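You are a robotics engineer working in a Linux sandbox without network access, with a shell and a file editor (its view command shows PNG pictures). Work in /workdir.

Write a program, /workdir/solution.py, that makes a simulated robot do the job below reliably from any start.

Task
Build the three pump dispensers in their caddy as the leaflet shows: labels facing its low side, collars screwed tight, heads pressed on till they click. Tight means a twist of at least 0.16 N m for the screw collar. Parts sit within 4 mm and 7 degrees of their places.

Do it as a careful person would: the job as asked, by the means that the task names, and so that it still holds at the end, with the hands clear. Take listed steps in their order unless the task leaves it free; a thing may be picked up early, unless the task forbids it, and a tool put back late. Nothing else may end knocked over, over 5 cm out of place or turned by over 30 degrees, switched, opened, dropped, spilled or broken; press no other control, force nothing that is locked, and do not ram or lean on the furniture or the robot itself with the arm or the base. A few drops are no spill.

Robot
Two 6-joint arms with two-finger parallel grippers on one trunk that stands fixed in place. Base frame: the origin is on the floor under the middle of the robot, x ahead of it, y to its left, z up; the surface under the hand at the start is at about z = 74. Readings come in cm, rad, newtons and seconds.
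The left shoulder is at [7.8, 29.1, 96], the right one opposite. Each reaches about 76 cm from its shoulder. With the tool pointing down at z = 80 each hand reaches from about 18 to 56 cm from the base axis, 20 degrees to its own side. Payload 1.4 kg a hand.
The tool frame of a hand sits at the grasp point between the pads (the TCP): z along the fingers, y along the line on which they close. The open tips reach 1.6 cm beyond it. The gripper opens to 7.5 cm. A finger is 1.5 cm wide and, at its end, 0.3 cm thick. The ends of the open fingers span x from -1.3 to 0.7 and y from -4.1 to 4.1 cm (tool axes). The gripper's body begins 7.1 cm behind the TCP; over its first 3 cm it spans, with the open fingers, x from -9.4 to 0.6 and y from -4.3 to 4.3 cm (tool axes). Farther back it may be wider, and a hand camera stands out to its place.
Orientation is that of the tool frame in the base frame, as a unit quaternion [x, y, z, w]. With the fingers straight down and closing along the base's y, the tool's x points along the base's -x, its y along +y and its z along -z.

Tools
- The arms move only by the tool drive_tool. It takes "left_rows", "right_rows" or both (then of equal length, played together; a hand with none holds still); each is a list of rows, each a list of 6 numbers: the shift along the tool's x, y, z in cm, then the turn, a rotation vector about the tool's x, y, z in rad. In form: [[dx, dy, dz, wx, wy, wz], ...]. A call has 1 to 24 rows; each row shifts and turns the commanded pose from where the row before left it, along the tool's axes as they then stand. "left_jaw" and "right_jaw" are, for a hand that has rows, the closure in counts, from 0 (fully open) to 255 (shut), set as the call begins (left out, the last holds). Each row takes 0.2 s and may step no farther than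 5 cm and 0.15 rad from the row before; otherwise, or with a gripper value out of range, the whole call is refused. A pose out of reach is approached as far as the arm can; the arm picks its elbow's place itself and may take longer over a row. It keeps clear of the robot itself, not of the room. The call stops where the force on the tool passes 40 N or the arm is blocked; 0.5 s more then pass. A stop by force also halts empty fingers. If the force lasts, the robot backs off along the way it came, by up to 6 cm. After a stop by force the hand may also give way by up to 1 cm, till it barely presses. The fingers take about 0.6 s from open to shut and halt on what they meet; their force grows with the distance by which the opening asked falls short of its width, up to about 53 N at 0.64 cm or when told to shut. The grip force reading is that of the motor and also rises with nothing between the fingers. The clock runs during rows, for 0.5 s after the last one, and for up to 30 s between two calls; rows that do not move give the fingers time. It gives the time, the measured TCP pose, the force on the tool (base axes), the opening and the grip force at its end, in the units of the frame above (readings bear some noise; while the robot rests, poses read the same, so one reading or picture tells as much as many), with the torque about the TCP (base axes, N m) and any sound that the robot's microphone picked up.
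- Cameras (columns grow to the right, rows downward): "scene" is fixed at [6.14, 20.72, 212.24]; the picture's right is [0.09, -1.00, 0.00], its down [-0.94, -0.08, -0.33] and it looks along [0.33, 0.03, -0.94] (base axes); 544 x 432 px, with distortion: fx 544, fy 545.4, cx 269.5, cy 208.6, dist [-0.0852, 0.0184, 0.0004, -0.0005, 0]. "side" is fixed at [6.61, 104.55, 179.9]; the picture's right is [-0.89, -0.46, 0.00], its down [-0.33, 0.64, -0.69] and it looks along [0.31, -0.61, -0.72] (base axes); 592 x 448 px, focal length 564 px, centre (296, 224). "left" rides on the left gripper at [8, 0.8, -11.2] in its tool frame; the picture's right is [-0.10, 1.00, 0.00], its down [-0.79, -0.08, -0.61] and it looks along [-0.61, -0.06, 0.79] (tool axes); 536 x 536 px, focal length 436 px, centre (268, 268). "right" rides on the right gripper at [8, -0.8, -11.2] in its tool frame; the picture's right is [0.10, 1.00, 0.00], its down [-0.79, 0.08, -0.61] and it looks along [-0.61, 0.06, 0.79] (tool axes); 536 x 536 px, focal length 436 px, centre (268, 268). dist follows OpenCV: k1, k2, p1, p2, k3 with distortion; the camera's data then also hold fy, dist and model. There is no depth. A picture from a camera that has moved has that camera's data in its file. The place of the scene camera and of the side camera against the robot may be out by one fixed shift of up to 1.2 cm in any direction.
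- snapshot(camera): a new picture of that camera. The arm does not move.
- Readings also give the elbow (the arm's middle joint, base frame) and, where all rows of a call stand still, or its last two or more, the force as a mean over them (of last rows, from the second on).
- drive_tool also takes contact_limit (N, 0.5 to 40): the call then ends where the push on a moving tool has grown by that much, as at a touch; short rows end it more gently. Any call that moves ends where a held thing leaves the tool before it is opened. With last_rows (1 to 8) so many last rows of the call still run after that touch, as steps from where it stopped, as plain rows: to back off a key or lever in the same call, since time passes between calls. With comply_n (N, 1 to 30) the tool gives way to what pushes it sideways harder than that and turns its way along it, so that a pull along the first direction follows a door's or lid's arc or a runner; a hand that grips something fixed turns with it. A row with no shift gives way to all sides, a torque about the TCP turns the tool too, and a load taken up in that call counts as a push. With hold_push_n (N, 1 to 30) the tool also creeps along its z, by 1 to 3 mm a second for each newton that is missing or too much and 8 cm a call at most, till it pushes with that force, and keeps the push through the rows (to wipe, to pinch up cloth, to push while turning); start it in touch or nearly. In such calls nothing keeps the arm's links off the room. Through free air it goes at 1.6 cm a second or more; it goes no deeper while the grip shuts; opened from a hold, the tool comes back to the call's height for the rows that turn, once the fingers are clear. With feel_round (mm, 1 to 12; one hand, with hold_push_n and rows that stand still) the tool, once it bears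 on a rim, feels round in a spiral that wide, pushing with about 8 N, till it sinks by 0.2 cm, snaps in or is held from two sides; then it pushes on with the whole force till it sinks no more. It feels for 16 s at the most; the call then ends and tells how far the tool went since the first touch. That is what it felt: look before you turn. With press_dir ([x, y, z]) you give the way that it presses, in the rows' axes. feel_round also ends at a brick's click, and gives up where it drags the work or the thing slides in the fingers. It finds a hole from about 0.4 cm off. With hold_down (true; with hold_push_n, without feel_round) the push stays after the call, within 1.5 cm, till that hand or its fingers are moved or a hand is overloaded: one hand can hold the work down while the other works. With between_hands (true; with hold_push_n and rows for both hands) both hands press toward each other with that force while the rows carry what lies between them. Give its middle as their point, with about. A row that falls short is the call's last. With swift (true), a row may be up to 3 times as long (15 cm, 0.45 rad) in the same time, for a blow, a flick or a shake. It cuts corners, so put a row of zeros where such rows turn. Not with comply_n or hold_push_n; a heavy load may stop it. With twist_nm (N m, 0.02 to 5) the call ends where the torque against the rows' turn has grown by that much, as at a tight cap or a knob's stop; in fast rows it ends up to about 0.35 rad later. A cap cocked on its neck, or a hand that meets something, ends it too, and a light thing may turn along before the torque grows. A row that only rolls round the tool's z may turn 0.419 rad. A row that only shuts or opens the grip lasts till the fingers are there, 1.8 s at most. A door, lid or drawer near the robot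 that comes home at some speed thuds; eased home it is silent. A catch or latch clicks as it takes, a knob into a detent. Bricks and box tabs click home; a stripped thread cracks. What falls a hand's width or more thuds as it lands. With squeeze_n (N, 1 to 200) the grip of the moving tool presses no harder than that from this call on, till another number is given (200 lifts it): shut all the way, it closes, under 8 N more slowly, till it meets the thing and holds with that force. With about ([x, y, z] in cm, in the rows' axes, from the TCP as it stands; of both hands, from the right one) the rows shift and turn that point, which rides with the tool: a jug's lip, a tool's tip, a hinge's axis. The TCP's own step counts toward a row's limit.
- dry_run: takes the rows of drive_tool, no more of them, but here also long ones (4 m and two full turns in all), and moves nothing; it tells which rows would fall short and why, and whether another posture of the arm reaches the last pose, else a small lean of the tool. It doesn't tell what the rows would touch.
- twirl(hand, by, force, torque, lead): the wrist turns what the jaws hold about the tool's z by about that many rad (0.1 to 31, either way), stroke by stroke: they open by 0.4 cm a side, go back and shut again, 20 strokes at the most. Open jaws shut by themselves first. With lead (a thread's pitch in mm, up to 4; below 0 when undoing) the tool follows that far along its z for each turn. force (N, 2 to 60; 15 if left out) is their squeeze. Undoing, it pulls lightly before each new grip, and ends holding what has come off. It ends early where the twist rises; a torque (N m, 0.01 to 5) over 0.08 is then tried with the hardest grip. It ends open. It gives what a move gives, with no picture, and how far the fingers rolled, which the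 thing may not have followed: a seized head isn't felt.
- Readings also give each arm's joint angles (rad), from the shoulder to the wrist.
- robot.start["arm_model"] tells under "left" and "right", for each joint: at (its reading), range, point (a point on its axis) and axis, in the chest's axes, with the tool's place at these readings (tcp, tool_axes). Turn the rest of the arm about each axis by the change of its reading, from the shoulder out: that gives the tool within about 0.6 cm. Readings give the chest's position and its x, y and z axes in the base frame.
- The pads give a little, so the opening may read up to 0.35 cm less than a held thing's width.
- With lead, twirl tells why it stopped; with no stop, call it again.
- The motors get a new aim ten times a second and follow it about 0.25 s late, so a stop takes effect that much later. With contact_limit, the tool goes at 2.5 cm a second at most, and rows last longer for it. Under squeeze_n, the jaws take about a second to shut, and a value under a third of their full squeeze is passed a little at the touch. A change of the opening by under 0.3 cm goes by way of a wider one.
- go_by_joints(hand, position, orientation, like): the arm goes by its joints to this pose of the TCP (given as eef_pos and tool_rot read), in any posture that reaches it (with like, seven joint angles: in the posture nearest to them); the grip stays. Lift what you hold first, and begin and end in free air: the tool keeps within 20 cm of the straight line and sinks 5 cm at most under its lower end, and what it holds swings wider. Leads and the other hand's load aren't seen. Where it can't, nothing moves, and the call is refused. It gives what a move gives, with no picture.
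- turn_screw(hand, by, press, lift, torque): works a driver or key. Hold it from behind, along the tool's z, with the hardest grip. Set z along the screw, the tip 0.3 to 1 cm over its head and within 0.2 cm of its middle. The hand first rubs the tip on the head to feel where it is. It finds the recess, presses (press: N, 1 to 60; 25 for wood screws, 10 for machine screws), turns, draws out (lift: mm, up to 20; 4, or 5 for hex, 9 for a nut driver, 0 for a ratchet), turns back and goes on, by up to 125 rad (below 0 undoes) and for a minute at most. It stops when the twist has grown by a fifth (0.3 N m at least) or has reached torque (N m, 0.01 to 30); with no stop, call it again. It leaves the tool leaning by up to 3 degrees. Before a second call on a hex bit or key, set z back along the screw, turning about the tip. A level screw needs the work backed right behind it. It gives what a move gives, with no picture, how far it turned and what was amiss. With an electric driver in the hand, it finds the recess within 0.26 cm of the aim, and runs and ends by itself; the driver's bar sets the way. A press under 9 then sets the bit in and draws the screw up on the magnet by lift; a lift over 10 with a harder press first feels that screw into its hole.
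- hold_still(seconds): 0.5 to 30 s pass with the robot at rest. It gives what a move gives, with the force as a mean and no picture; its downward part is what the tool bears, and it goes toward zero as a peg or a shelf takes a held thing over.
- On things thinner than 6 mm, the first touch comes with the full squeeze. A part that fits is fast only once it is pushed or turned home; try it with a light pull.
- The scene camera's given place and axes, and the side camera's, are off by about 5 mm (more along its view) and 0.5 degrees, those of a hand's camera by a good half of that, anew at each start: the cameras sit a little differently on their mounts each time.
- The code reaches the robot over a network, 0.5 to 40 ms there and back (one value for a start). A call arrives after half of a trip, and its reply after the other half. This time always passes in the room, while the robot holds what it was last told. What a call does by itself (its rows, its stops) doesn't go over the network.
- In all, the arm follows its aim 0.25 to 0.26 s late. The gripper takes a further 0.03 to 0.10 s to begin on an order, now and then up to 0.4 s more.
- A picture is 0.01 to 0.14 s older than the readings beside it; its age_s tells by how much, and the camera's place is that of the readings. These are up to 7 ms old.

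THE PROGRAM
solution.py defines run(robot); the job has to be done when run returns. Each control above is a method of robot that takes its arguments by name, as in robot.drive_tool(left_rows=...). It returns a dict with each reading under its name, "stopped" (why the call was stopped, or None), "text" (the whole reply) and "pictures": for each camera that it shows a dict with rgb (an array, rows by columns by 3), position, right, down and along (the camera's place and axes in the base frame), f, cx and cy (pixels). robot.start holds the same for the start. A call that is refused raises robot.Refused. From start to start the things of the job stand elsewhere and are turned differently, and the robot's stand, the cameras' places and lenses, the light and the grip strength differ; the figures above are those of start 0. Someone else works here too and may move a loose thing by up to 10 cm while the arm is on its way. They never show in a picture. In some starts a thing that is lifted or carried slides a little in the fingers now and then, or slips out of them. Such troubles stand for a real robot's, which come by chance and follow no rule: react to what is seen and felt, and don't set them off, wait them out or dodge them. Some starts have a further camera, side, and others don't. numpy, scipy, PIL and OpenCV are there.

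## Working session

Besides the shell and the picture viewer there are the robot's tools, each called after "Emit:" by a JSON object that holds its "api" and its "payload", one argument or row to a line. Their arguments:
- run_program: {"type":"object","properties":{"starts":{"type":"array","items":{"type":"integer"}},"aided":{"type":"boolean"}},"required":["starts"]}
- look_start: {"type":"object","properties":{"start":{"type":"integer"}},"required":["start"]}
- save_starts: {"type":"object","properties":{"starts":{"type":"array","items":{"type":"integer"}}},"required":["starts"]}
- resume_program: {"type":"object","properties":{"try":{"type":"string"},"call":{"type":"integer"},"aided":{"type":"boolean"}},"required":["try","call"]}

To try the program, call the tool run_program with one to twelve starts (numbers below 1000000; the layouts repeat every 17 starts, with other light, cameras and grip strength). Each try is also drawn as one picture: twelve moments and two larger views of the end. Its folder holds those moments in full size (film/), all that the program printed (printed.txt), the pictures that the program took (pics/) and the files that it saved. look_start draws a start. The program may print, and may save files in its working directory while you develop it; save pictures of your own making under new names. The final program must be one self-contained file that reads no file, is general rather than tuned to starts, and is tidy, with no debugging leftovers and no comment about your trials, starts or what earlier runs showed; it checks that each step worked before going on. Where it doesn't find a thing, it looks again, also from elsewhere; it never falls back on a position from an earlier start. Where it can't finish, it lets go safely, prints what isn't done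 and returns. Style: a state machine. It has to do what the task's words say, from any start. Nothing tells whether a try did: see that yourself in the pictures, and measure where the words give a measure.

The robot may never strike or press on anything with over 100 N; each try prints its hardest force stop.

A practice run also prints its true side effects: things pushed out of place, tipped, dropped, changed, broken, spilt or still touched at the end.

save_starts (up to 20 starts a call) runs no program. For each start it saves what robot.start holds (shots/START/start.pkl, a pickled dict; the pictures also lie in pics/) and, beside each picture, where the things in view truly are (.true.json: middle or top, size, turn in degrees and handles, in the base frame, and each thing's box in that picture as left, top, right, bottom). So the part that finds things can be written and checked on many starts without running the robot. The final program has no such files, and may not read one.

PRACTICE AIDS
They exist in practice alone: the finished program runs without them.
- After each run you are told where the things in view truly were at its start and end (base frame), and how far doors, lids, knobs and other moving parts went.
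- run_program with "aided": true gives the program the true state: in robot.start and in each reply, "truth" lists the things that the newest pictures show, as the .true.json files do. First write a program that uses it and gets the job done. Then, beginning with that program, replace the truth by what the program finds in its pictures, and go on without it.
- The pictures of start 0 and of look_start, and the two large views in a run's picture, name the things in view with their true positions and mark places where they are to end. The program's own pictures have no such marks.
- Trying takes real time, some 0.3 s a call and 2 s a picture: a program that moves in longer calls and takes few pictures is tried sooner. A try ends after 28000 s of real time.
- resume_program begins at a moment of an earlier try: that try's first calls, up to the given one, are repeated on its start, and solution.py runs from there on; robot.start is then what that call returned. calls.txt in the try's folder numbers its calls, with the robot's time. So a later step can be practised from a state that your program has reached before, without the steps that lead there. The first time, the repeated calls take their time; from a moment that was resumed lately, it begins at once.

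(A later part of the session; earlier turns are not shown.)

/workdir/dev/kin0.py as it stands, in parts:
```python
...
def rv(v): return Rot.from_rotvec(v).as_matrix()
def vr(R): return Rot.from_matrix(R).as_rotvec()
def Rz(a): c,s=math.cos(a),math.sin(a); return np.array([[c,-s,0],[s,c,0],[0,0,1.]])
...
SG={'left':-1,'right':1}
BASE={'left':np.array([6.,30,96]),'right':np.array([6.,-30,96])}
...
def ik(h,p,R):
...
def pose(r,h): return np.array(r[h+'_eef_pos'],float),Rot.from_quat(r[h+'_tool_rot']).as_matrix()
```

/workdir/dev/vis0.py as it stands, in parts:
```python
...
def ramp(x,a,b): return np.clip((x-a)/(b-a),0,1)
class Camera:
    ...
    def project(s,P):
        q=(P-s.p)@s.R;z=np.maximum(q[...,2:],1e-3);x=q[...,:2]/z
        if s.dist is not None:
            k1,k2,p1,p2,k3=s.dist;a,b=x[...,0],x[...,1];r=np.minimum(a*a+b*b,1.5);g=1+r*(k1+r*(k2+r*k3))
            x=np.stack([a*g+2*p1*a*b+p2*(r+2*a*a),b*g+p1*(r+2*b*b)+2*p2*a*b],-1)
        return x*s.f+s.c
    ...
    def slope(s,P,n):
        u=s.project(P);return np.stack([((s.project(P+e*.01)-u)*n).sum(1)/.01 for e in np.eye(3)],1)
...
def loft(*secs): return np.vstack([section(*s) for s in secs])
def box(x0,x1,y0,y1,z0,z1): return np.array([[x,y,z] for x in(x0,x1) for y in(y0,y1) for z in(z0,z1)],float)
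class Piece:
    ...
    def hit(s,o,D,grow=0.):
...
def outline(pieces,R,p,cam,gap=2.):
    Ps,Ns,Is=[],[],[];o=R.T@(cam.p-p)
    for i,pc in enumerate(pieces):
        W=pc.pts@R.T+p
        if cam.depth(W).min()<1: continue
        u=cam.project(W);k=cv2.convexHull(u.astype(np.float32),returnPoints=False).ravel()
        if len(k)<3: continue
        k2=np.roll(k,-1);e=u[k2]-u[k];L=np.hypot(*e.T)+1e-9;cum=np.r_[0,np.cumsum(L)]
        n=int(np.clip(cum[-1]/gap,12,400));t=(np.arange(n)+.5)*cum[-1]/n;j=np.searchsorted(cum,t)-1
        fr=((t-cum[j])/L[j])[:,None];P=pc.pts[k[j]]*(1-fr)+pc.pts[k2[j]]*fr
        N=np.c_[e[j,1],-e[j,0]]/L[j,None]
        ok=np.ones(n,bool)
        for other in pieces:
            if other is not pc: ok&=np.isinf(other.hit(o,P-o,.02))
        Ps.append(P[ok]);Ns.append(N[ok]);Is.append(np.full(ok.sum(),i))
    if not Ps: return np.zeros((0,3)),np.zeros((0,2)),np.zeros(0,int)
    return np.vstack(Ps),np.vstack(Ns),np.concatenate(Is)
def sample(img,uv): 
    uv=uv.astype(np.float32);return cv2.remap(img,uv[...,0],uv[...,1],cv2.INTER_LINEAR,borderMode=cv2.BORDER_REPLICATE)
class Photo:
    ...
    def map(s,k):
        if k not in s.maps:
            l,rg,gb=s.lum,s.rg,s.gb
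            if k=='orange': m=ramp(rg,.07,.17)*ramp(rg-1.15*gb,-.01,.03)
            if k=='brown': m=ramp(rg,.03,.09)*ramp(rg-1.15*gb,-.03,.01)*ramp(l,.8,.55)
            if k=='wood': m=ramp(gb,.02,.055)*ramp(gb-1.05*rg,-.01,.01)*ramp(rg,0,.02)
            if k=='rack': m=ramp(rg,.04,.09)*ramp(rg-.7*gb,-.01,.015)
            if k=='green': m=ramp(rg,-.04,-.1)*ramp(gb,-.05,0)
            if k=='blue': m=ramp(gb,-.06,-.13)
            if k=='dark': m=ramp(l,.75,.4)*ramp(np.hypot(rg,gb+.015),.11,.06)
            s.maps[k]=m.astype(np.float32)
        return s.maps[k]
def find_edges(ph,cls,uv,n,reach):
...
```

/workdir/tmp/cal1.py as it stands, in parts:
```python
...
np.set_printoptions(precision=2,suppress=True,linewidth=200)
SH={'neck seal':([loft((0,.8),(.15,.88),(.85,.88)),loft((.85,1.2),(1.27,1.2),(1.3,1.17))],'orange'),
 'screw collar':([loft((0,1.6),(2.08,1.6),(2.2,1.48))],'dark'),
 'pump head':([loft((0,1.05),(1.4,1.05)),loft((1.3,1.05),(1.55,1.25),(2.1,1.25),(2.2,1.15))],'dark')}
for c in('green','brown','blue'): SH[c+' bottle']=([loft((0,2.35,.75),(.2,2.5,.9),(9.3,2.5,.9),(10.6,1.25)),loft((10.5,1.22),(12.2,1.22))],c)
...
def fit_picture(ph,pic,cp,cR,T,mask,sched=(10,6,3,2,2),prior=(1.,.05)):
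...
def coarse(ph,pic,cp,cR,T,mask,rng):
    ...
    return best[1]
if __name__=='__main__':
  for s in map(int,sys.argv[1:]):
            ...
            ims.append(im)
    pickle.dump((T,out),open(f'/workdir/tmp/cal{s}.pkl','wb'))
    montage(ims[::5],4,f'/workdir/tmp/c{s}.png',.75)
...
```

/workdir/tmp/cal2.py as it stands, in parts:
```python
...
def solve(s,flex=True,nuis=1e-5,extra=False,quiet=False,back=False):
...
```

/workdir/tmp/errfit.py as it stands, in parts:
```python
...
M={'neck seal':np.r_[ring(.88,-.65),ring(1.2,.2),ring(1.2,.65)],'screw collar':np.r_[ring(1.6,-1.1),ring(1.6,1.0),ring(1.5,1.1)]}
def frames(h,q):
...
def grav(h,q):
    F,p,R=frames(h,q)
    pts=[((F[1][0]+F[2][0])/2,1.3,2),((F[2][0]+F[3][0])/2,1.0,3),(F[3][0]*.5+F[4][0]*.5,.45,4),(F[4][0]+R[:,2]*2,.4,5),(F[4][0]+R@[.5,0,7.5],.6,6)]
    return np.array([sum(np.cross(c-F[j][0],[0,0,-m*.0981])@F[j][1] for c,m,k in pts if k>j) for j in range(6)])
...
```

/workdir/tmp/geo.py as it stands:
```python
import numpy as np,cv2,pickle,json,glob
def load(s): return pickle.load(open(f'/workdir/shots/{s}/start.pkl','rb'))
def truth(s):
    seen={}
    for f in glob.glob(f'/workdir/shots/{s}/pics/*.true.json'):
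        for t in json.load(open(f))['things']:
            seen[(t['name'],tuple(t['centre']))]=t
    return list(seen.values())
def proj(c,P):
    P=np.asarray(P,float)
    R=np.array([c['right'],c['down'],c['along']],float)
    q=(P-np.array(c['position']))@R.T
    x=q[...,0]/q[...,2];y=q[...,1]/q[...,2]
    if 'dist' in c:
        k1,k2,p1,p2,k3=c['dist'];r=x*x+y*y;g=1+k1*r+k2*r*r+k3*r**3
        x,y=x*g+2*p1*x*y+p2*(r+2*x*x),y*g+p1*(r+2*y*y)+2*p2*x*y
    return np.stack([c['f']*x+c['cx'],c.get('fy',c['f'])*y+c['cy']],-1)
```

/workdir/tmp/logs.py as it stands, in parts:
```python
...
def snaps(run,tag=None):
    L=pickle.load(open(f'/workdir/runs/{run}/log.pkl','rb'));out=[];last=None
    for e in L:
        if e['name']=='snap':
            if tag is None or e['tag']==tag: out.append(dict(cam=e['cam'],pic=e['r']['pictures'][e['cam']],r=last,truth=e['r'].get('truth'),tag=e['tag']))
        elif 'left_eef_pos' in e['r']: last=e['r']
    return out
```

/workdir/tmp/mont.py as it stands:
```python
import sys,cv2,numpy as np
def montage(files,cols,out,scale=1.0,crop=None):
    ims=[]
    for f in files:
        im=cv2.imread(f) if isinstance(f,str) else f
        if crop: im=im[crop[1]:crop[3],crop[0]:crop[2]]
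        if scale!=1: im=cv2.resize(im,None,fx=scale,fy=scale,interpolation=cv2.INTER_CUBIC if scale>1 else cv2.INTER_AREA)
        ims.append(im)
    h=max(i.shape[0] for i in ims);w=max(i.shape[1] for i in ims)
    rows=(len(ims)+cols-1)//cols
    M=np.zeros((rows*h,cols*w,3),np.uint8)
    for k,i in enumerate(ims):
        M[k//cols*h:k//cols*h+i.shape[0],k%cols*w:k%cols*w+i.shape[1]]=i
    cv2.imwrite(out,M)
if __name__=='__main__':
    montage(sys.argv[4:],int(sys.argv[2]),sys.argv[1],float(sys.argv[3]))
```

View /workdir/tmp/m1.png

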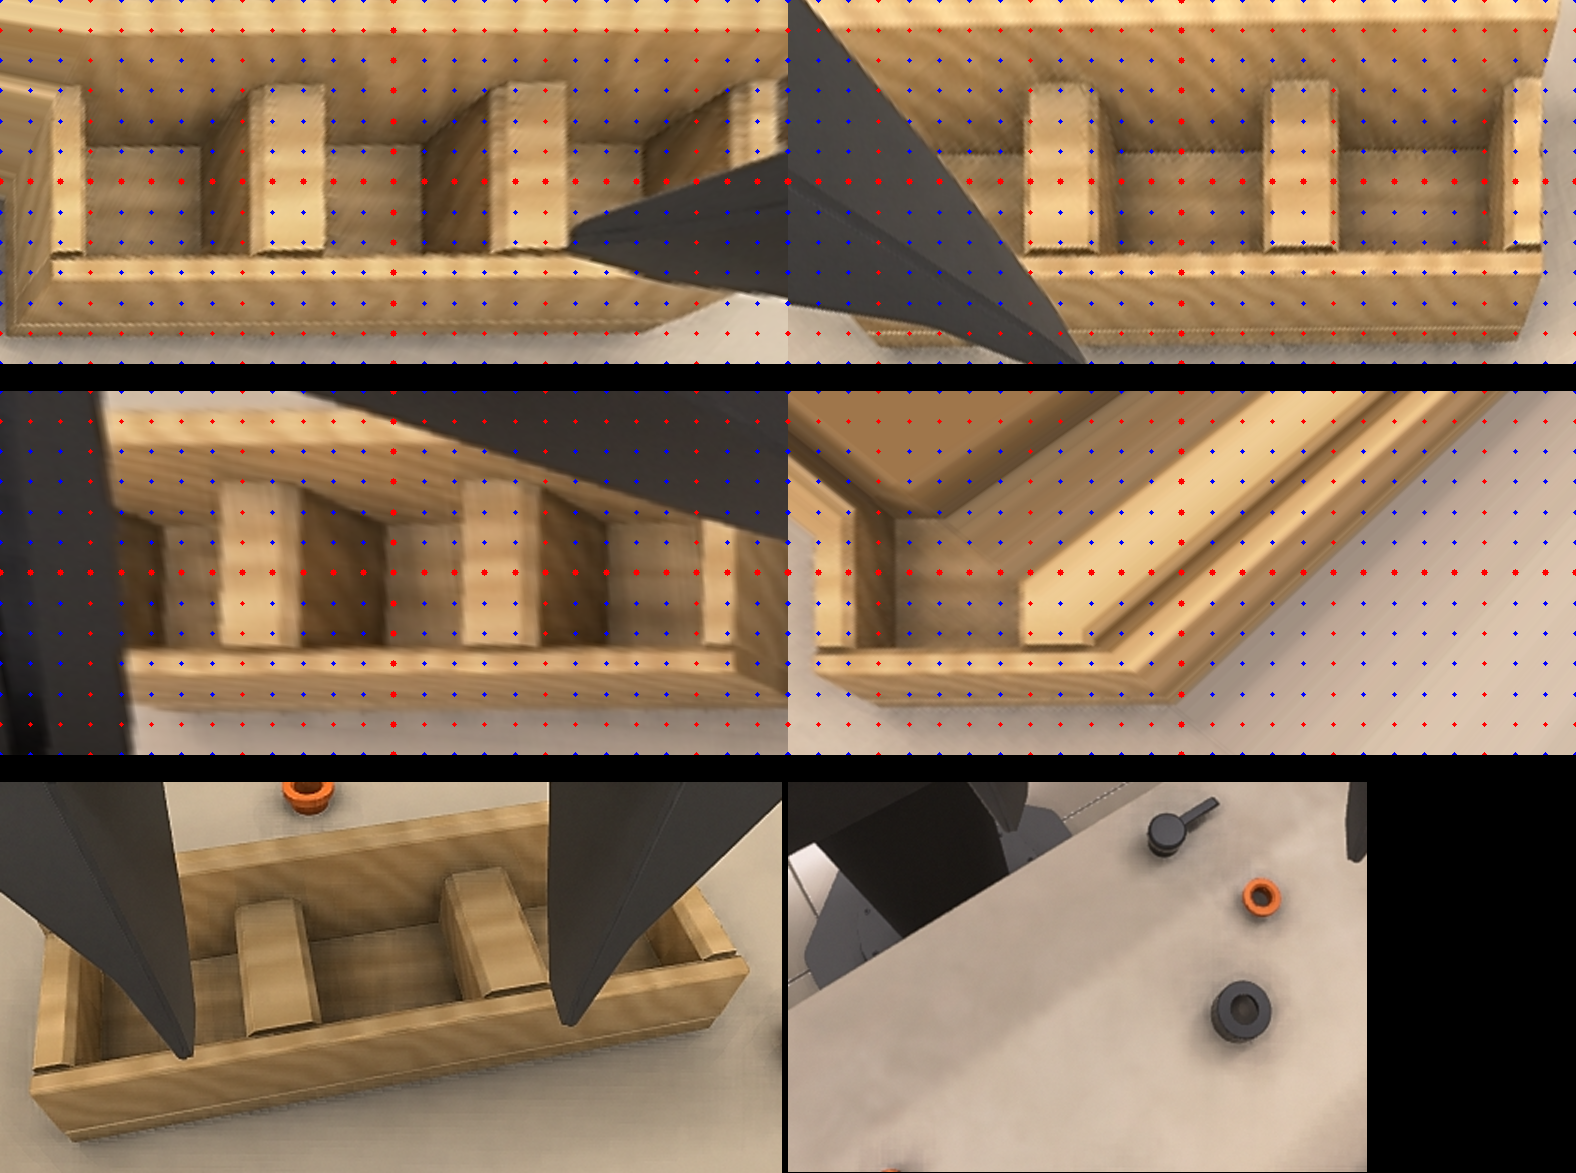

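```bash
cd /workdir; export OMP_NUM_THREADS=1 OPENBLAS_NUM_THREADS=1; cat > tmp/rect.py <<'E'
import sys,time; sys.path[:0]=['/workdir/tmp','/workdir/dev']
from kin0 import *; from vis0 import *; from logs import *; from mont import montage; from geo import truth
def rect(pic,cp,cR,R,p,f,ext,res):
    cam=Camera(pic,cp,cR)
    A,B=np.meshgrid(np.arange(ext[0],ext[1],res),np.arange(ext[3],ext[2],-res))
    im=sample(pic['rgb'],cam.project(f(A,B)@R.T+p))[...,::-1].copy()
    for a in range(int(ext[0]),int(ext[1])+1):
        for b in range(int(ext[2]),int(ext[3])+1):
            cv2.circle(im,(int((a-ext[0])/res),int((ext[3]-b)/res)),1 if a and b else 2,(255,0,0) if a%5 and b%5 else (0,0,255),-1)
    return im
E
python3 - <<'E'
import sys; sys.path[:0]=['tmp']
from rect import *
out=[]
for s in (2,12):
  T,D=pickle.load(open(f'tmp/cal{s}.pkl','rb'));S=snaps(f'004_start{s}','cal')
  c=np.mean([t['centre'] for t in truth(s) if t['name']=='pump'],0);R=Rz(-np.pi/2);p=np.r_[c[:2],74]
  L=[]
  for k,d in enumerate(D):
    u=Camera(S[k]['pic'],d['cp'],d['cR']).project(c+[[0,0,4],[0,9,4],[0,-9,4]])
    if u.min()>0 and u[:,0].max()<536 and u[:,1].max()<300 and len(d['meas'])>=3: L.append(k);print(s,k,R.T@(d['cp']-p))
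  for k in L[:2]:
    out.append(rect(S[k]['pic'],D[k]['cp'],D[k]['cR'],R,p,lambda A,B:np.stack([A,A*0,B],-1),(-12,12,-4,17),.04))
  k=L[0];out.append(rect(S[k]['pic'],D[k]['cp'],D[k]['cR'],R,p,lambda A,B:np.stack([A,B,A*0+(12 if s==2 else .5)],-1),(-12,12,-12,9),.04))
montage(out,3,'tmp/m1.png',.9)
E
```

```text
2 10 [-19.20089779 -29.09702674  35.2979351 ]
2 47 [ 20.22749309 -19.37784071  31.18388267]
12 7 [ -6.9650255  -32.54251942  36.21403567]
12 18 [-24.71796314  -0.60279627  37.53192388]
```

View /workdir/tmp/m1.png

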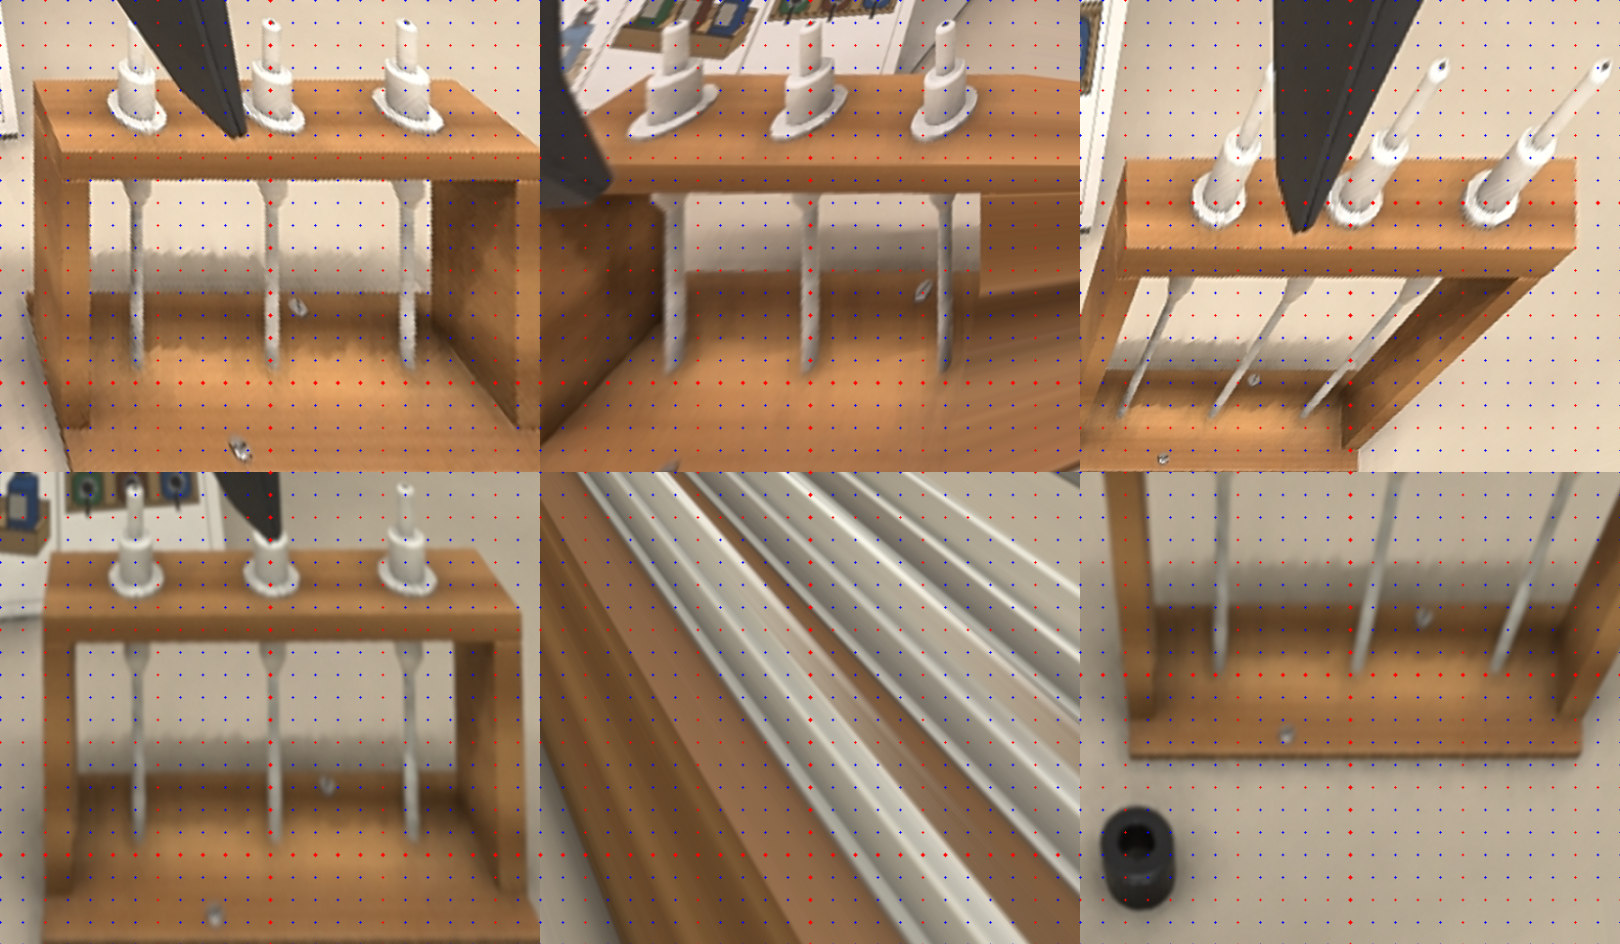

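```bash
cd /workdir; export OMP_NUM_THREADS=1 OPENBLAS_NUM_THREADS=1; python3 - <<'E'
s=open('dev/vis0.py').read()
s=s.replace("Ps,Ns,Is=[],[],[];o=","Ps,Ns,Is=[],[],[];Ks=[];o=").replace("Is.append(np.full(ok.sum(),i))","Is.append(np.c_[np.full(n,i),k[j],k2[j],fr][ok])").replace("np.zeros(0,int)\n    return np.vstack(Ps),np.vstack(Ns),np.concatenate(Is)","np.zeros((0,4))\n    return np.vstack(Ps),np.vstack(Ns),np.vstack(Is)")
s=s.replace("            s.maps[k]=","            if k=='white': m=ramp(l,.4,.6)*ramp(rg+gb,.0,-.03)*ramp(np.hypot(rg,gb+.02),.09,.05)\n            s.maps[k]=")
open('dev/vis0.py','w').write(s)
E
cat > tmp/dims.py <<'E'
import sys; sys.path[:0]=['/workdir/tmp','/workdir/dev']
from rect import *
import cal1, json, os
np.set_printoptions(precision=2,suppress=True,linewidth=200)
D0={'seal':dict(rb=.8,zb=.15,rp=.88,zf=.85,rf=1.2,rt=1.17,h=1.3),
'collar':dict(rb=1.55,r=1.6,zt=2.08,rt=1.48,h=2.2),
'head':dict(rb=1.05,z1=1.2,z2=1.55,r=1.25,rt=1.15,h=2.2,w=.36,nz0=1.5,nz1=2.1,y1=3.9,y2=4.35,tz0=1.3,tz1=1.75),
'bottle':dict(hb=2.35,half=2.5,cor=.8,z1=9.2,z2=9.6,h2=2.35,c2=.9,z3=10.6,r3=1.25,rn=1.22,h=12.2),
'caddy':dict(L=11.7,W=3.6,hf=3.9,hb=6.2,he=3.9,tb=3.0),
'rack':dict(L=10,W=2,z0=10.8,z1=12,x0=8.8,Wb=3.5,zb=.3),
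'pump':dict(rt=.27,zt=-11.2,z1=-3.9,z2=-3.0,rb=.6,rf=1.2,zf=.2,ro=.73,zo=2.0,rs=.33,zs=4.0)}
def build(k,d):
    g=type('o',(),d)
    if k=='seal':return [loft((0,g.rb),(g.zb,g.rp),(g.zf,g.rp)),loft((g.zf,g.rf),(g.h-.03,g.rf),(g.h,g.rt))]
    if k=='collar':return [loft((0,g.rb),(.06,g.r),(g.zt,g.r),(g.h,g.rt))]
    if k=='head':return [loft((0,g.rb),(g.z1+.05,g.rb)),loft((g.z1,g.rb),(g.z2,g.r),(g.h-.1,g.r),(g.h,g.rt)),box(-g.w,g.w,-g.y1,-1,g.nz0,g.nz1),np.array([[x,y,z] for x in(-g.w,g.w) for y,z in((-g.y1+.1,g.nz0),(-g.y1,g.nz1),(-g.y2,g.tz1),(-g.y2+.25,g.tz0))])]
    if k=='bottle':return [loft((0,g.hb,g.cor-.15),(.2,g.half,g.cor),(g.z1,g.half,g.cor),(g.z2,g.h2,g.c2),(g.z3,g.r3)),loft((g.z3-.1,g.rn),(g.h-.04,g.rn),(g.h,g.rn-.04))]
    if k=='caddy':return [box(-g.L,g.L,-g.W,-2.7,0,g.hf),np.vstack([box(-g.L,g.L,2.7,g.W,0,g.hb-.3),box(-g.L,g.L,g.tb,g.W,0,g.hb)]),box(-g.L,g.L,-2.9,2.9,0,g.he)]
    if k=='rack':return [box(-g.L,g.L,-g.W,g.W,g.z0,g.z1),box(-g.L,-g.x0,-g.W,g.W,0,g.z0+.1),box(g.x0,g.L,-g.W,g.W,0,g.z0+.1),box(-g.L,g.L,-g.Wb,g.Wb,0,g.zb)]
    if k=='pump':return [loft((g.zt,g.rt),(g.z1+.1,g.rt)),loft((g.z1,g.rt),(g.z2,g.rb),(0,g.rb)),loft((0,g.rf),(g.zf,g.rf)),loft((.1,g.ro),(g.zo-.1,g.ro),(g.zo,g.ro-.1)),loft((1.9,g.rs),(g.zs-.05,g.rs),(g.zs,g.rs-.05))]
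KIND={'neck seal':('seal','orange'),'screw collar':('collar','dark'),'pump head':('head','dark'),'caddy':('caddy','wood'),'pump':('pump','white'),**{c+' bottle':('bottle',c) for c in('green','brown','blue')}}
def things(s):
    out=[]
    for t in truth(s):
        k,c=KIND[t['name']];R=Rz(math.radians(t['yaw']));p=np.array([*t['centre'][:2],86. if k=='pump' else 74.])
        if k=='head':p=p-R@[0,-1.55,0]
        out.append([k,c,R,p])
    out.append(['rack','rack',Rz(-np.pi/2),np.mean([t[3] for t in out if t[0]=='pump'],0)-[0,0,12]])
    return out
def extract(v,T,SH,reach):
    cam=Camera(v['pic'],v['cp'],v['cR']);ph=Photo(v['pic']);meas=[]
    for ti,(k,c,R,p) in enumerate(T):
        P,n,I=outline(SH[k],R,p,cam,2.5)
        if not len(P):continue
        W=P@R.T+p;u=cam.project(W);ok=(u.min(1)>4)&(u.max(1)<531)
        if ok.sum()<12:continue
        ok&=sample(v['mask'],u[None])[0]==0
        for tj,(k2,c2,R2,p2) in enumerate(T):
            if tj!=ti:
                for pc in SH[k2]:
                    o=R2.T@(cam.p-p2);t=pc.hit(o,(W-cam.p)@R2,.1);ok&=(t>1.0)&(np.isinf(t)|(c2!=c))
        if ok.sum()<12:continue
        P,u,n,I=P[ok],u[ok],n[ok],I[ok]
        d,w=find_edges(ph,c,u,n,reach)
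        if (w/(1+(d/(reach*.5))**2)).mean()<.25:continue
        meas.append((ti,I,u+d[:,None]*n,n,w*min(1,40/len(w))))
    return meas
def pts(raw,I):
    out=np.zeros((len(I),3))
    for i,V in enumerate(raw):
        m=I[:,0]==i;f=I[m,3:];out[m]=V[I[m,1].astype(int)]*(1-f)+V[I[m,2].astype(int)]*f
    return out
def views():
    V=[];TT={}
    for s in (2,12,11):
        _,D=pickle.load(open(f'/workdir/tmp/cal{s}.pkl','rb'));S=snaps(f'004_start{s}','cal');TT[s]=things(s);M={}
        for h in SG:
            med=np.percentile([e['pic']['rgb'].mean(2) for e in S if e['cam']==h],85,axis=0)
            M[h]=cv2.dilate(cv2.morphologyEx((med<125).astype(np.uint8),cv2.MORPH_CLOSE,np.ones((9,9))),np.ones((11,11))).astype(np.float32)
        for e,d in zip(S,D): V.append(dict(s=s,h=d['h'],pic=e['pic'],cp=d['cp'],cR=d['cR'],cp0=d['cp0'],cR0=d['cR0'],p=d['p'],R=d['R'],mask=M[d['h']],r=d['r']))
    TT[0]=things(0);T1=cal1.things(0)
    for e in snaps('003_start0'):
        if e['cam'] not in SG: continue
        h=e['cam'];ph=Photo(e['pic']);c=Camera(e['pic']);mask=cv2.dilate(M[h],np.ones((21,21)))
        R=cal1.coarse(ph,e['pic'],c.p,c.R,T1,mask,20);cp,cR,H,m=cal1.fit_picture(ph,e['pic'],c.p,R,T1,mask,(14,10,6,3,2,2),(.5,.03))
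        p,Rt=pose(e['r'],h)
        if m: V.append(dict(s=0,h=h,pic=e['pic'],cp=cp,cR=cR,cp0=c.p,cR0=c.R,p=p,R=Rt,mask=mask,r=e['r']))
    return V,TT
if __name__=='__main__':
    V,TT=views();DM={k:dict(v) for k,v in D0.items()};T0={s:[(t[2].copy(),t[3].copy()) for t in T] for s,T in TT.items()}
    keys=[(k,n) for k in DM for n in DM[k]];nd=len(keys);iT={};n=nd
    for s in TT: iT[s]=n;n+=3*len(TT[s])
    iB={}
    for s in TT:
        for h in SG: iB[s,h]=n;n+=1
    bias={k:0 for k in iB}
    for rnd,reach in enumerate((7,5,3,2,2)):
        SH={k:[Piece(p) for p in build(k,d)] for k,d in DM.items()}
        for v in V: v['meas']=extract(v,TT[v['s']],SH,reach)
        for it in range(2):
            raw={k:build(k,d) for k,d in DM.items()};draw={(k,a):[(x-y)/.001 for x,y in zip(build(k,{**DM[k],a:DM[k][a]+.001}),raw[k])] for k,a in keys}
            H=np.zeros((n,n));g=np.zeros(n);back=[]
            for j,(k,a) in enumerate(keys):H[j,j]=.15**-2;g[j]=(D0[k][a]-DM[k][a])/.15**2
            for k,j in iB.items():H[j,j]=.3**-2;g[j]=-bias[k]/.3**2
            for s,T in TT.items():
                for ti,t in enumerate(T):
                    j=iT[s]+3*ti;sg=np.array([.035,.035,.006])*(.2 if t[0]=='rack' else 1);H[j:j+3,j:j+3]+=np.diag(sg**-2);g[j:j+3]+=np.r_[(T0[s][ti][1]-t[3])[:2],vr(T0[s][ti][0]@t[2].T)[2]]/sg**2
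            res={}
            for v in V:
                cam=Camera(v['pic'],v['cp'],v['cR']);sg=np.array([1.]*3+[.06]*3);A=np.diag(sg**-2);b=-A@np.r_[v['cp']-v['cp0'],vr(v['cR']@v['cR0'].T)];B=np.zeros((6,n))
                for ti,I,um,nn,w in v['meas']:
                    k,c,R,p=TT[v['s']][ti];W=pts(raw[k],I)@R.T+p;e=((um-cam.project(W))*nn).sum(1)-bias[v['s'],v['h']];G=cam.slope(W,nn);ww=w/(1+(e/(reach*.3))**2)**2/.5**2
                    res.setdefault(c,[]).append(e[w>w.max()*.5])
                    ks=[j for j,q in enumerate(keys) if q[0]==k];j0=iT[v['s']]+3*ti;ii=np.r_[ks,j0:j0+3,iB[v['s'],v['h']]]
                    J=np.c_[np.stack([((pts(draw[keys[j]],I)@R.T)*G).sum(1) for j in ks],1),G[:,:2],np.cross(W-p,G)[:,2],np.ones(len(e))];C=-np.c_[G,np.cross(W-cam.p,G)]
                    H[np.ix_(ii,ii)]+=J.T@(ww[:,None]*J);g[ii]+=J.T@(ww*e);A+=C.T@(ww[:,None]*C);b+=C.T@(ww*e);B[:,ii]+=C.T@(ww[:,None]*J)
                Ai=np.linalg.inv(A);H-=B.T@Ai@B;g-=B.T@Ai@b;back.append((Ai,B,b));v['H']=A
            x=np.linalg.solve(H,g)
            for j,(k,a) in enumerate(keys):DM[k][a]+=x[j]
            for k,j in iB.items():bias[k]+=x[j]
            for s,T in TT.items():
                for ti,t in enumerate(T):j=iT[s]+3*ti;t[3]=t[3]+[x[j],x[j+1],0];t[2]=Rz(x[j+2])@t[2]
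            for v,(Ai,B,b) in zip(V,back):y=Ai@(b-B@x);v['cp']=v['cp']+y[:3];v['cR']=rv(y[3:])@v['cR']
        print(rnd,{c:(round(float(np.median(np.concatenate(e))),2),round(float(np.median(abs(np.concatenate(e)))*1.48),2)) for c,e in res.items()},flush=True)
    sd=np.sqrt(np.diag(np.linalg.inv(H)))
    for k in DM: print(k,' '.join('%s=%.3f(%.0f)'%(a,DM[k][a],1000*sd[keys.index((k,a))]) for a in DM[k]))
    print({k:round(float(b),2) for k,b in bias.items()})
    pickle.dump((V,TT,DM),open('/workdir/tmp/dims.pkl','wb'))
E
time python3 tmp/dims.py
```

```text
0 {'wood': (-0.18, 0.6), 'orange': (0.02, 0.25), 'dark': (-0.0, 0.18), 'rack': (-0.04, 0.24), 'green': (-0.02, 0.39), 'white': (0.02, 0.48), 'brown': (-0.03, 0.36), 'blue': (-0.01, 0.43)}
1 {'wood': (-0.04, 0.48), 'orange': (0.02, 0.23), 'dark': (0.0, 0.17), 'rack': (-0.0, 0.17), 'green': (0.02, 0.32), 'white': (0.04, 0.38), 'brown': (0.01, 0.3), 'blue': (0.0, 0.32)}
2 {'wood': (-0.03, 0.46), 'orange': (0.01, 0.2), 'dark': (0.0, 0.16), 'rack': (-0.01, 0.16), 'green': (0.0, 0.3), 'white': (0.0, 0.32), 'brown': (0.0, 0.26), 'blue': (0.01, 0.27)}
3 {'wood': (-0.02, 0.45), 'orange': (-0.0, 0.18), 'dark': (0.0, 0.15), 'rack': (-0.01, 0.15), 'green': (-0.0, 0.27), 'white': (-0.02, 0.28), 'brown': (0.0, 0.24), 'blue': (0.0, 0.25)}
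4 {'wood': (-0.02, 0.45), 'orange': (-0.01, 0.18), 'dark': (0.0, 0.15), 'rack': (-0.01, 0.15), 'green': (-0.01, 0.27), 'white': (-0.03, 0.26), 'brown': (-0.0, 0.23), 'blue': (0.0, 0.25)}
seal rb=0.887(5) zb=0.021(10) rp=0.908(6) zf=0.784(6) rf=1.219(1) rt=1.142(137) h=1.195(4)
collar rb=1.586(1) r=1.590(1) zt=2.071(3) rt=1.464(22) h=2.203(20)
head rb=1.079(2) z1=0.860(35) z2=1.728(18) r=1.244(2) rt=1.170(5) h=2.065(5) w=0.347(1) nz0=1.357(4) nz1=1.871(5) y1=3.706(13) y2=4.343(3) tz0=1.250(8) tz1=1.337(5)
bottle hb=2.316(6) half=2.512(2) cor=1.137(7) z1=9.182(10) z2=9.527(12) h2=2.364(8) c2=1.097(22) z3=10.365(74) r3=1.063(127) rn=1.209(4) h=12.077(8)
caddy L=11.679(3) W=3.509(2) hf=3.910(7) hb=6.102(6) he=3.857(6) tb=2.935(16)
rack L=9.989(3) W=1.974(2) z0=10.719(5) z1=11.941(5) x0=8.819(4) Wb=3.414(3) zb=0.377(7)
pump rt=0.261(1) zt=-11.054(8) z1=-3.900(149) z2=-3.001(149) rb=0.603(144) rf=1.185(2) zf=0.170(6) ro=0.746(2) zo=1.946(6) rs=0.339(2) zs=3.907(7)
{(2, 'left'): -0.11, (2, 'right'): -0.19, (12, 'left'): -0.31, (12, 'right'): -0.16, (11, 'left'): -0.12, (11, 'right'): -0.17, (0, 'left'): -0.12, (0, 'right'): -0.21}
real	4m3.526s
user	3m43.666s
sys	0m6.294s
```

```bash
cd /workdir; export OMP_NUM_THREADS=1 OPENBLAS_NUM_THREADS=1; python3 - <<'E'
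import pickle
V,TT,DM=pickle.load(open('tmp/dims.pkl','rb'))
pickle.dump([{k:v[k] for k in('s','h','cp','cR','cp0','cR0','p','R','H','r')}|{'n':len(v['meas'])} for v in V],open('tmp/views.pkl','wb'))
E
cat > tmp/arm1.py <<'E'
import sys; sys.path[:0]=['/workdir/tmp','/workdir/dev']
from kin0 import *
from errfit import frames,grav
np.set_printoptions(precision=1,suppress=True,linewidth=220)
V=[v for v in pickle.load(open('/workdir/tmp/views.pkl','rb')) if v['n']>=3]
def tw(o,a,cp): return np.r_[np.cross(a,cp-o),a]
def feats(v):
    h=v['h'];q=v['q'];F,p,R=frames(h,q);cp=v['cp0']*.5+v['cp']*.5;g=grav(h,q);E=np.eye(3)
    J=np.array([tw(o,a,cp) for o,a in F]);A=Rz(SG[h]*q[0])
    return dict(off=(J,.05),camp=(np.c_[R.T,0*E],.3),camr=(np.c_[0*E,R.T],.006),
      flex=(J[1:]*g[1:,None],.01),back=(J[1:]*np.tanh(g[1:,None]/.05),.01),
      basep=(np.c_[E,0*E],.5),baser=(np.array([tw(BASE[h],a,cp) for a in E]),.02),
      toolp=(np.c_[R.T,0*E],1.),toolr=(np.array([tw(p,a,cp) for a in R.T]),.05),
      tcpbase=(np.array([tw(p,a,cp) for a in E]),.05),tcparm=(np.array([tw(p,a,cp) for a in A.T]),.05),
      armp=(np.c_[A.T,0*E],.5),
      gain=(J*(q-[.5,.3,1.5,1.1,1.57,0])[:,None],.02),
      sin=(np.r_[J*np.sin(q)[:,None],J*np.cos(q)[:,None]],.02),
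      links=(np.c_[np.array([(F[2][0]-F[1][0])/26,(F[3][0]-F[2][0])/25,(F[4][0]-F[3][0])/7.4]),0*E],.3),
      skew=(np.array([tw(F[j][0],a,cp) for j in range(1,6) for a in (np.cross(F[j][1],F[j-1][1] if j not in(2,3) else [0,0,1]),)]+[tw(F[2][0],E[2],cp),tw(F[3][0],E[2],cp)]),.01))
for v in V:
    v['q']=ik(v['h'],v['p'],v['R'])
V=[v for v in V if v['q'] is not None and v['s']]
for v in V: v['F']=feats(v);v['y']=np.r_[v['cp']-v['cp0'],vr(v['cR']@v['cR0'].T)];v['C']=np.linalg.inv(v['H'])
def fit(names,nz=(.03,.001),show=False):
    tot=0;R=[]
    for s in(2,12,11):
        for h in SG:
            D=[v for v in V if v['s']==s and v['h']==h]
            X=np.vstack([np.vstack([v['F'][k][0]*v['F'][k][1] for k in names]).T for v in D]);y=np.concatenate([v['y'] for v in D])
            from scipy.linalg import block_diag
            N=block_diag(*[v['C']+np.diag([nz[0]**2]*3+[nz[1]**2]*3) for v in D]);K=X@X.T+N;a=np.linalg.solve(K,y)
            tot+=.5*y@a+.5*np.linalg.slogdet(K)[1];w=X.T@a;r=(y-X@w).reshape(-1,6)
            R+=[x for x,v in zip(r,D) if v['C'][3:,3:].trace()<.003**2]
            if show:
                i=0;o=[]
                for k in names: m=len(D[0]['F'][k][0]);sg=D[0]['F'][k][1];o+=[k,w[i:i+m]*sg*(10 if sg>.1 else 1e3)];i+=m
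                print('  ',s,h[0],*o)
    return tot,np.array(R).std(0)*[10,10,10,1e3,1e3,1e3]
if __name__=='__main__':
    cur=['camp','camr'];allk=[k for k in V[0]['F'] if k not in cur]
    for step in range(7):
        res=sorted([(fit(cur+[k]),k) for k in allk if k not in cur],key=lambda x:x[0][0])
        print([(k,round(r[0])) for r,k in res[:5]],res[0][0][1]);cur.append(res[0][1])
    fit(cur[:6],show=True)
E
time python3 tmp/arm1.py
```

```text
[('sin', 1421), ('off', 3258), ('skew', 10179), ('tcparm', 14404), ('tcpbase', 22853)] [1.2 1.6 1.2 4.7 3.6 3.8]
[('basep', -1557), ('tcpbase', -389), ('armp', -228), ('tcparm', 61), ('links', 151)] [0.7 0.7 0.8 3.9 2.5 3.2]
[('baser', -2879), ('tcpbase', -2486), ('off', -1906), ('skew', -1855), ('back', -1735)] [0.6 0.6 0.4 1.8 2.  2.9]
[('off', -3197), ('toolr', -3060), ('back', -3027), ('skew', -2942), ('flex', -2923)] [0.6 0.6 0.4 1.6 1.8 2.9]
[('back', -3294), ('skew', -3239), ('flex', -3226), ('gain', -3188), ('links', -3188)] [0.6 0.6 0.4 1.5 1.5 2.9]
[('skew', -3326), ('gain', -3290), ('flex', -3287), ('toolp', -3282), ('links', -3278)] [0.6 0.6 0.4 1.5 1.5 2.8]
[('gain', -3327), ('flex', -3318), ('armp', -3315), ('toolp', -3313), ('links', -3311)] [0.6 0.6 0.4 1.5 1.5 2.8]
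   2 l camp [-0.8  0.7  1. ] camr [ 2.  -1.1 -0.8] sin [ -3.3   6.7  -9.   16.2 -12.3  -0.5   1.9  13.5   2.9  20.7  15.4  -1.1] basep [-6.  -0.2 -5.5] baser [ -2.7 -15.9  -0.2] off [  1.6  -6.1   3.9 -47.   25.4  42.9]
   2 r camp [ 2.3 -1.5 -1.5] camr [ 3.5 -0.4  1.1] sin [-0.   3.3  0.1 -9.6 10.3 -2.9  5.4  6.2  4.7  6.9 16.3  0.8] basep [-1.7 -1.3 -4.6] baser [ -1.5 -14.9  -1.7] off [-10.6   1.5  -6.1   8.4 -35.1   9.3]
   12 l camp [ 8.5  1.4 -8.3] camr [-7.2 -1.6 -1.2] sin [  3.6   4.8  -7.3  25.5 -35.9  -3.5  14.7   4.9   2.9  28.   18.2  -1.8] basep [-4.9 -2.  -5.4] baser [ -1.8 -12.3   0.8] off [ -5.   -2.8   3.5 -46.9  69.8  43. ]
   12 r camp [-1.4  0.3  1.1] camr [ 4.8  0.2 -0.2] sin [ -8.5   1.4 -15.6  26.2  -7.   -3.2  -6.3   9.7   2.5  36.7  16.6  -3.4] basep [10.2  1.4 -6.7] baser [  2.  -23.4   3. ] off [19.   8.9 -2.7 27.3 43.2 28.5]
   11 l camp [-0.3 -0.1  0.8] camr [-3.7  3.3 -1.3] sin [ 1.7  6.3 -9.6 24.1  0.7 -3.4  9.5 11.9  2.  24.4 15.6 -0.2] basep [-11.4  -1.2  -3.4] baser [ -0.5 -12.2  -0.2] off [  1.2  -3.8   0.8 -63.4  37.2  40.9]
   11 r camp [ 1.6  0.4 -5.4] camr [-0.4 -1.5  0.7] sin [ -6.3   3.5   2.9  -5.4 -32.6  -2.9  -5.3  -3.1   2.2   6.7  20.2  -1.5] basep [ 6.7 -0.3 -5.5] baser [  4.5 -19.2   2.2] off [13.6  9.7  1.5 28.6 63.6 92.7]
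real	0m4.382s
user	0m4.121s
sys	0m0.200s
```

```bash
cd /workdir; export OMP_NUM_THREADS=1 OPENBLAS_NUM_THREADS=1; cat > tmp/arm2.py <<'E'
from arm1 import *
from scipy.linalg import block_diag
from scipy.optimize import minimize
cmds={}
for s in(2,12,11):
    L=pickle.load(open(f'/workdir/runs/004_start{s}/log.pkl','rb'))
    for e in L:
        if 't' in e['r']: cmds[s,e['r']['t']]=e['cmd']
for v in V:
    h=v['h'];qc=ik(h,*cmds[v['s'],v['r']['t']][h]);lag=np.zeros(6) if qc is None else qc-v['q'];J=v['F']['off'][0];q=v['q'];g=grav(h,q);m=np.array([SG[h],1,1,1,SG[h],SG[h]])
    F=v['F'];F['hyst']=(J*np.tanh(lag/.006)[:,None],.003)
    F['hystw']=(J*(np.tanh(lag/.006)*np.exp(-(g/.1)**2))[:,None],.003)
    F['sin2']=(np.r_[J*np.sin(2*q)[:,None],J*np.cos(2*q)[:,None]],.004)
    F['back']=(J[1:]*np.tanh(g[1:,None]/[[.1],[.1],[.05],[.03],[.01]]),.003)
    dq=q-[.5,.3,1.5,1.1,1.57,0]
    F['lin']=(J*np.sin(dq)[:,None],.01);F['quad']=(J*(1-np.cos(dq))[:,None],.01)
groups=[[v for v in V if v['s']==s and v['h']==h] for s in(2,12,11) for h in SG]
def prep(names):
    return [(np.vstack([np.vstack([v['F'][k][0] for k in names]).T for v in D]),np.concatenate([v['y'] for v in D]),[v['C'] for v in D],[v['F']['off'][0] for v in D]) for D in groups]
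def nll(G,sig,msig,nz,out=False):
    tot=0;A=np.diag(1/msig**2);b=np.zeros(len(sig));keep=[]
    for X,y,C,Js in G:
        Ni=[np.linalg.inv(c+np.diag([nz[0]**2]*3+[nz[1]**2]*3)+(J.T*nz[2:]**2)@J) for c,J in zip(C,Js)];N=block_diag(*Ni)
        XN=X.T@N;M=XN@X;u=XN@y;S=np.linalg.inv(M+np.diag(1/sig**2))
        tot+=.5*(y@N@y-u@S@u)-.5*sum(np.linalg.slogdet(n)[1] for n in Ni)-.5*np.linalg.slogdet(S)[1]+np.log(sig).sum()
        A+=M-M@S@M;b+=u-M@S@u;keep.append((M,u,S))
    mu=np.linalg.solve(A,b);tot+=-.5*b@mu+.5*np.linalg.slogdet(A)[1]+np.log(msig).sum()
    return (mu,np.sqrt(np.diag(np.linalg.inv(A))),[mu+S@(u-M@mu) for M,u,S in keep]) if out else tot
names=['camp','camr','off','basep','baser','lin','quad','back','flex','skew','hyst','hystw','links','sin2']
G=prep(names);cnt=[len(V[0]['F'][k][0]) for k in names];s0=np.array([V[0]['F'][k][1] for k in names])
def un(x):
    k=len(names);return np.repeat(s0*np.exp(x[:k]),cnt),np.repeat(s0*np.exp(x[k:2*k]),cnt),np.r_[.02,.0005,[.001]*6]*np.exp(x[2*k:])
r=minimize(lambda x:nll(G,*un(x))+.1*x@x,np.zeros(2*len(names)+8),method='L-BFGS-B',options=dict(maxiter=25))
sig,msig,nz=un(r.x);mu,sd,W=nll(G,sig,msig,nz,True);i=0;print(r.fun,'noise',nz*1e3)
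for k,c in zip(names,cnt):
    u=10 if V[0]['F'][k][1]>.1 else 1e3
    print(k,'sd %.2f'%(sig[i]*u),'mean',mu[i:i+c]*u,'+-',sd[i:i+c]*u)
    if k in('off','basep','baser','camp','back'): print('     ',*[w[i:i+c]*u for w in W])
    i+=c
E
cd tmp; time python3 arm2.py
```

```text
-4271.011196854737 noise [6.6 0.2 1.2 0.2 0.2 0.4 0.2 0.5]
camp sd 2.38 mean [ 1.3  0.2 -1.6] +- [0.9 1.  0.9]
      [-0.8  0.9  0.8] [ 1.6 -1.9 -0.3] [ 8.4  1.5 -7.7] [-1.6  0.  -0. ] [-0.8 -0.   1.4] [ 1.7  0.7 -4.7]
camr sd 3.85 mean [-0.4  0.4 -0.2] +- [1.5 1.5 3.9]
off sd 13.31 mean [  5.3   5.8  -6.3 -10.   21.2  42.4] +- [6.3 8.  8.3 6.  5.8 5.6]
      [  2.    9.3 -10.2 -36.4  13.5  43.5] [ -5.3   6.1  -7.4 -12.6 -25.3  13.2] [  5.5   2.5  -6.  -22.3  37.1  47.2] [13.4 10.1  0.4 42.6 37.1 25.8] [  8.8   4.4  -8.  -45.1  39.1  40.6] [ 7.9  3.2 -7.  12.8 28.1 88.4]
basep sd 4.10 mean [-1.4 -0.6 -0.3] +- [1.6 1.6 1.7]
      [-5.9 -0.2 -0.9] [-2.3 -2.2 -0.5] [-5.3 -1.2 -1.5] [9.7 1.  0.3] [-11.9  -0.5   1.1] [ 6.4 -0.9 -0.5]
baser sd 6.79 mean [  0.4 -16.4  -0.9] +- [2.7 2.8 5.8]
      [ -2.5 -16.9  -0. ] [ -0.1 -16.4  -3.6] [ -1.7 -13.4  -0.9] [  3.2 -21.    1.2] [ -0.9 -13.6  -1.8] [  4.3 -19.4  -0.2]
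lin sd 6.09 mean [ 1.  -1.4  2.7  2.1  0.5 -0.3] +- [3.9 5.9 3.  5.  5.3 2.4]
quad sd 6.12 mean [ 3.4 -1.5  5.9 -2.1  1.7  0.7] +- [6.7 7.1 5.7 7.5 7.5 2.5]
back sd 1.15 mean [ 0.  -0.   1.8  0.6  0. ] +- [2.7 2.7 0.5 0.5 0.5]
      [ 0.1 -0.1  2.3  0.8  0.3] [ 0.  -0.   1.9  0.7 -0.3] [ 0.  -0.   1.7 -0.   0.9] [ 0.1  0.   2.   1.7 -0. ] [ 0.  -0.   1.  -0.4 -0.1] [ 0.  -0.   2.3  0.7 -0.5]
flex sd 7.29 mean [ 0.8  1.1  8.  22.2 -2. ] +- [2.9 3.  3.  5.7 9.7]
skew sd 3.40 mean [ 0.4  1.4 -1.4  0.9 -1.2 -0.6  2.1] +- [1.6 1.9 1.8 1.5 1.5 2.  1.9]
hyst sd 0.84 mean [-1.5 -0.7 -0.2 -0.9 -1.6 -0.7] +- [1.9 0.3 0.3 0.3 0.4 1.9]
hystw sd 1.45 mean [-1.7 -0.   0.  -0.2 -0.6 -1.6] +- [1.9 2.8 2.8 0.7 0.6 1.9]
links sd 1.32 mean [-0.9 -0.4  0.8] +- [0.6 0.6 0.7]
sin2 sd 2.17 mean [-0.6  2.  -0.5  0.  -1.3  0.1  1.4 -0.4 -1.3 -1.2  1.   0.4] +- [1.8 1.7 1.2 2.2 2.5 0.9 2.  1.9 1.7 2.2 2.  0.9]
real	0m22.717s
user	0m22.085s
sys	0m0.556s
```

```bash
cd /workdir; python3 - <<'E'
import sys; sys.path[:0]=['tmp']
from rect import *
S=snaps('004_start2','jaw');out=[]
for e in (S[10],S[4]):
    im=e['pic']['rgb'][170:,:,::-1];im=(255*(im/255.)**.55).astype(np.uint8);im=cv2.resize(im,None,fx=2.4,fy=2.4,interpolation=cv2.INTER_CUBIC)
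    for x in range(0,536,20):
        for y in range(180,536,20): cv2.circle(im,(int((x+.5)*2.4),int((y-170+.5)*2.4)),2 if x%100 or y%100 else 4,(0,0,255),-1)
    out.append(im);p,R=pose(e['r'],'left');c=Camera(e['pic']);print(e['r']['left_opening'],R.T@(c.p-p),R.T@c.R)
e=S[11];p,R=pose(e['r'],'right');c=Camera(e['pic']);print(R.T@(c.p-p),R.T@c.R)
montage(out,1,'tmp/m1.png')
E
```

```text
7.5 [  8.06586579   0.85305357 -11.38801601] [[-0.09622345 -0.78773505 -0.60840969]
 [ 0.99533742 -0.07739329 -0.05716793]
 [-0.00194128 -0.61106182  0.79152469]]
2.19 [  8.0584605    0.85317677 -11.39644698] [[-0.09546495 -0.78845453 -0.60758305]
 [ 0.99542276 -0.0766767  -0.05690894]
 [-0.0015532  -0.61021891  0.79223556]]
[  7.99822006  -0.72946917 -11.13723712] [[ 9.70318556e-02 -7.87127960e-01 -6.09007969e-01]
 [ 9.95260165e-01  7.62260006e-02  6.01790560e-02]
 [-9.18492466e-04 -6.12029723e-01  7.90832717e-01]]
```

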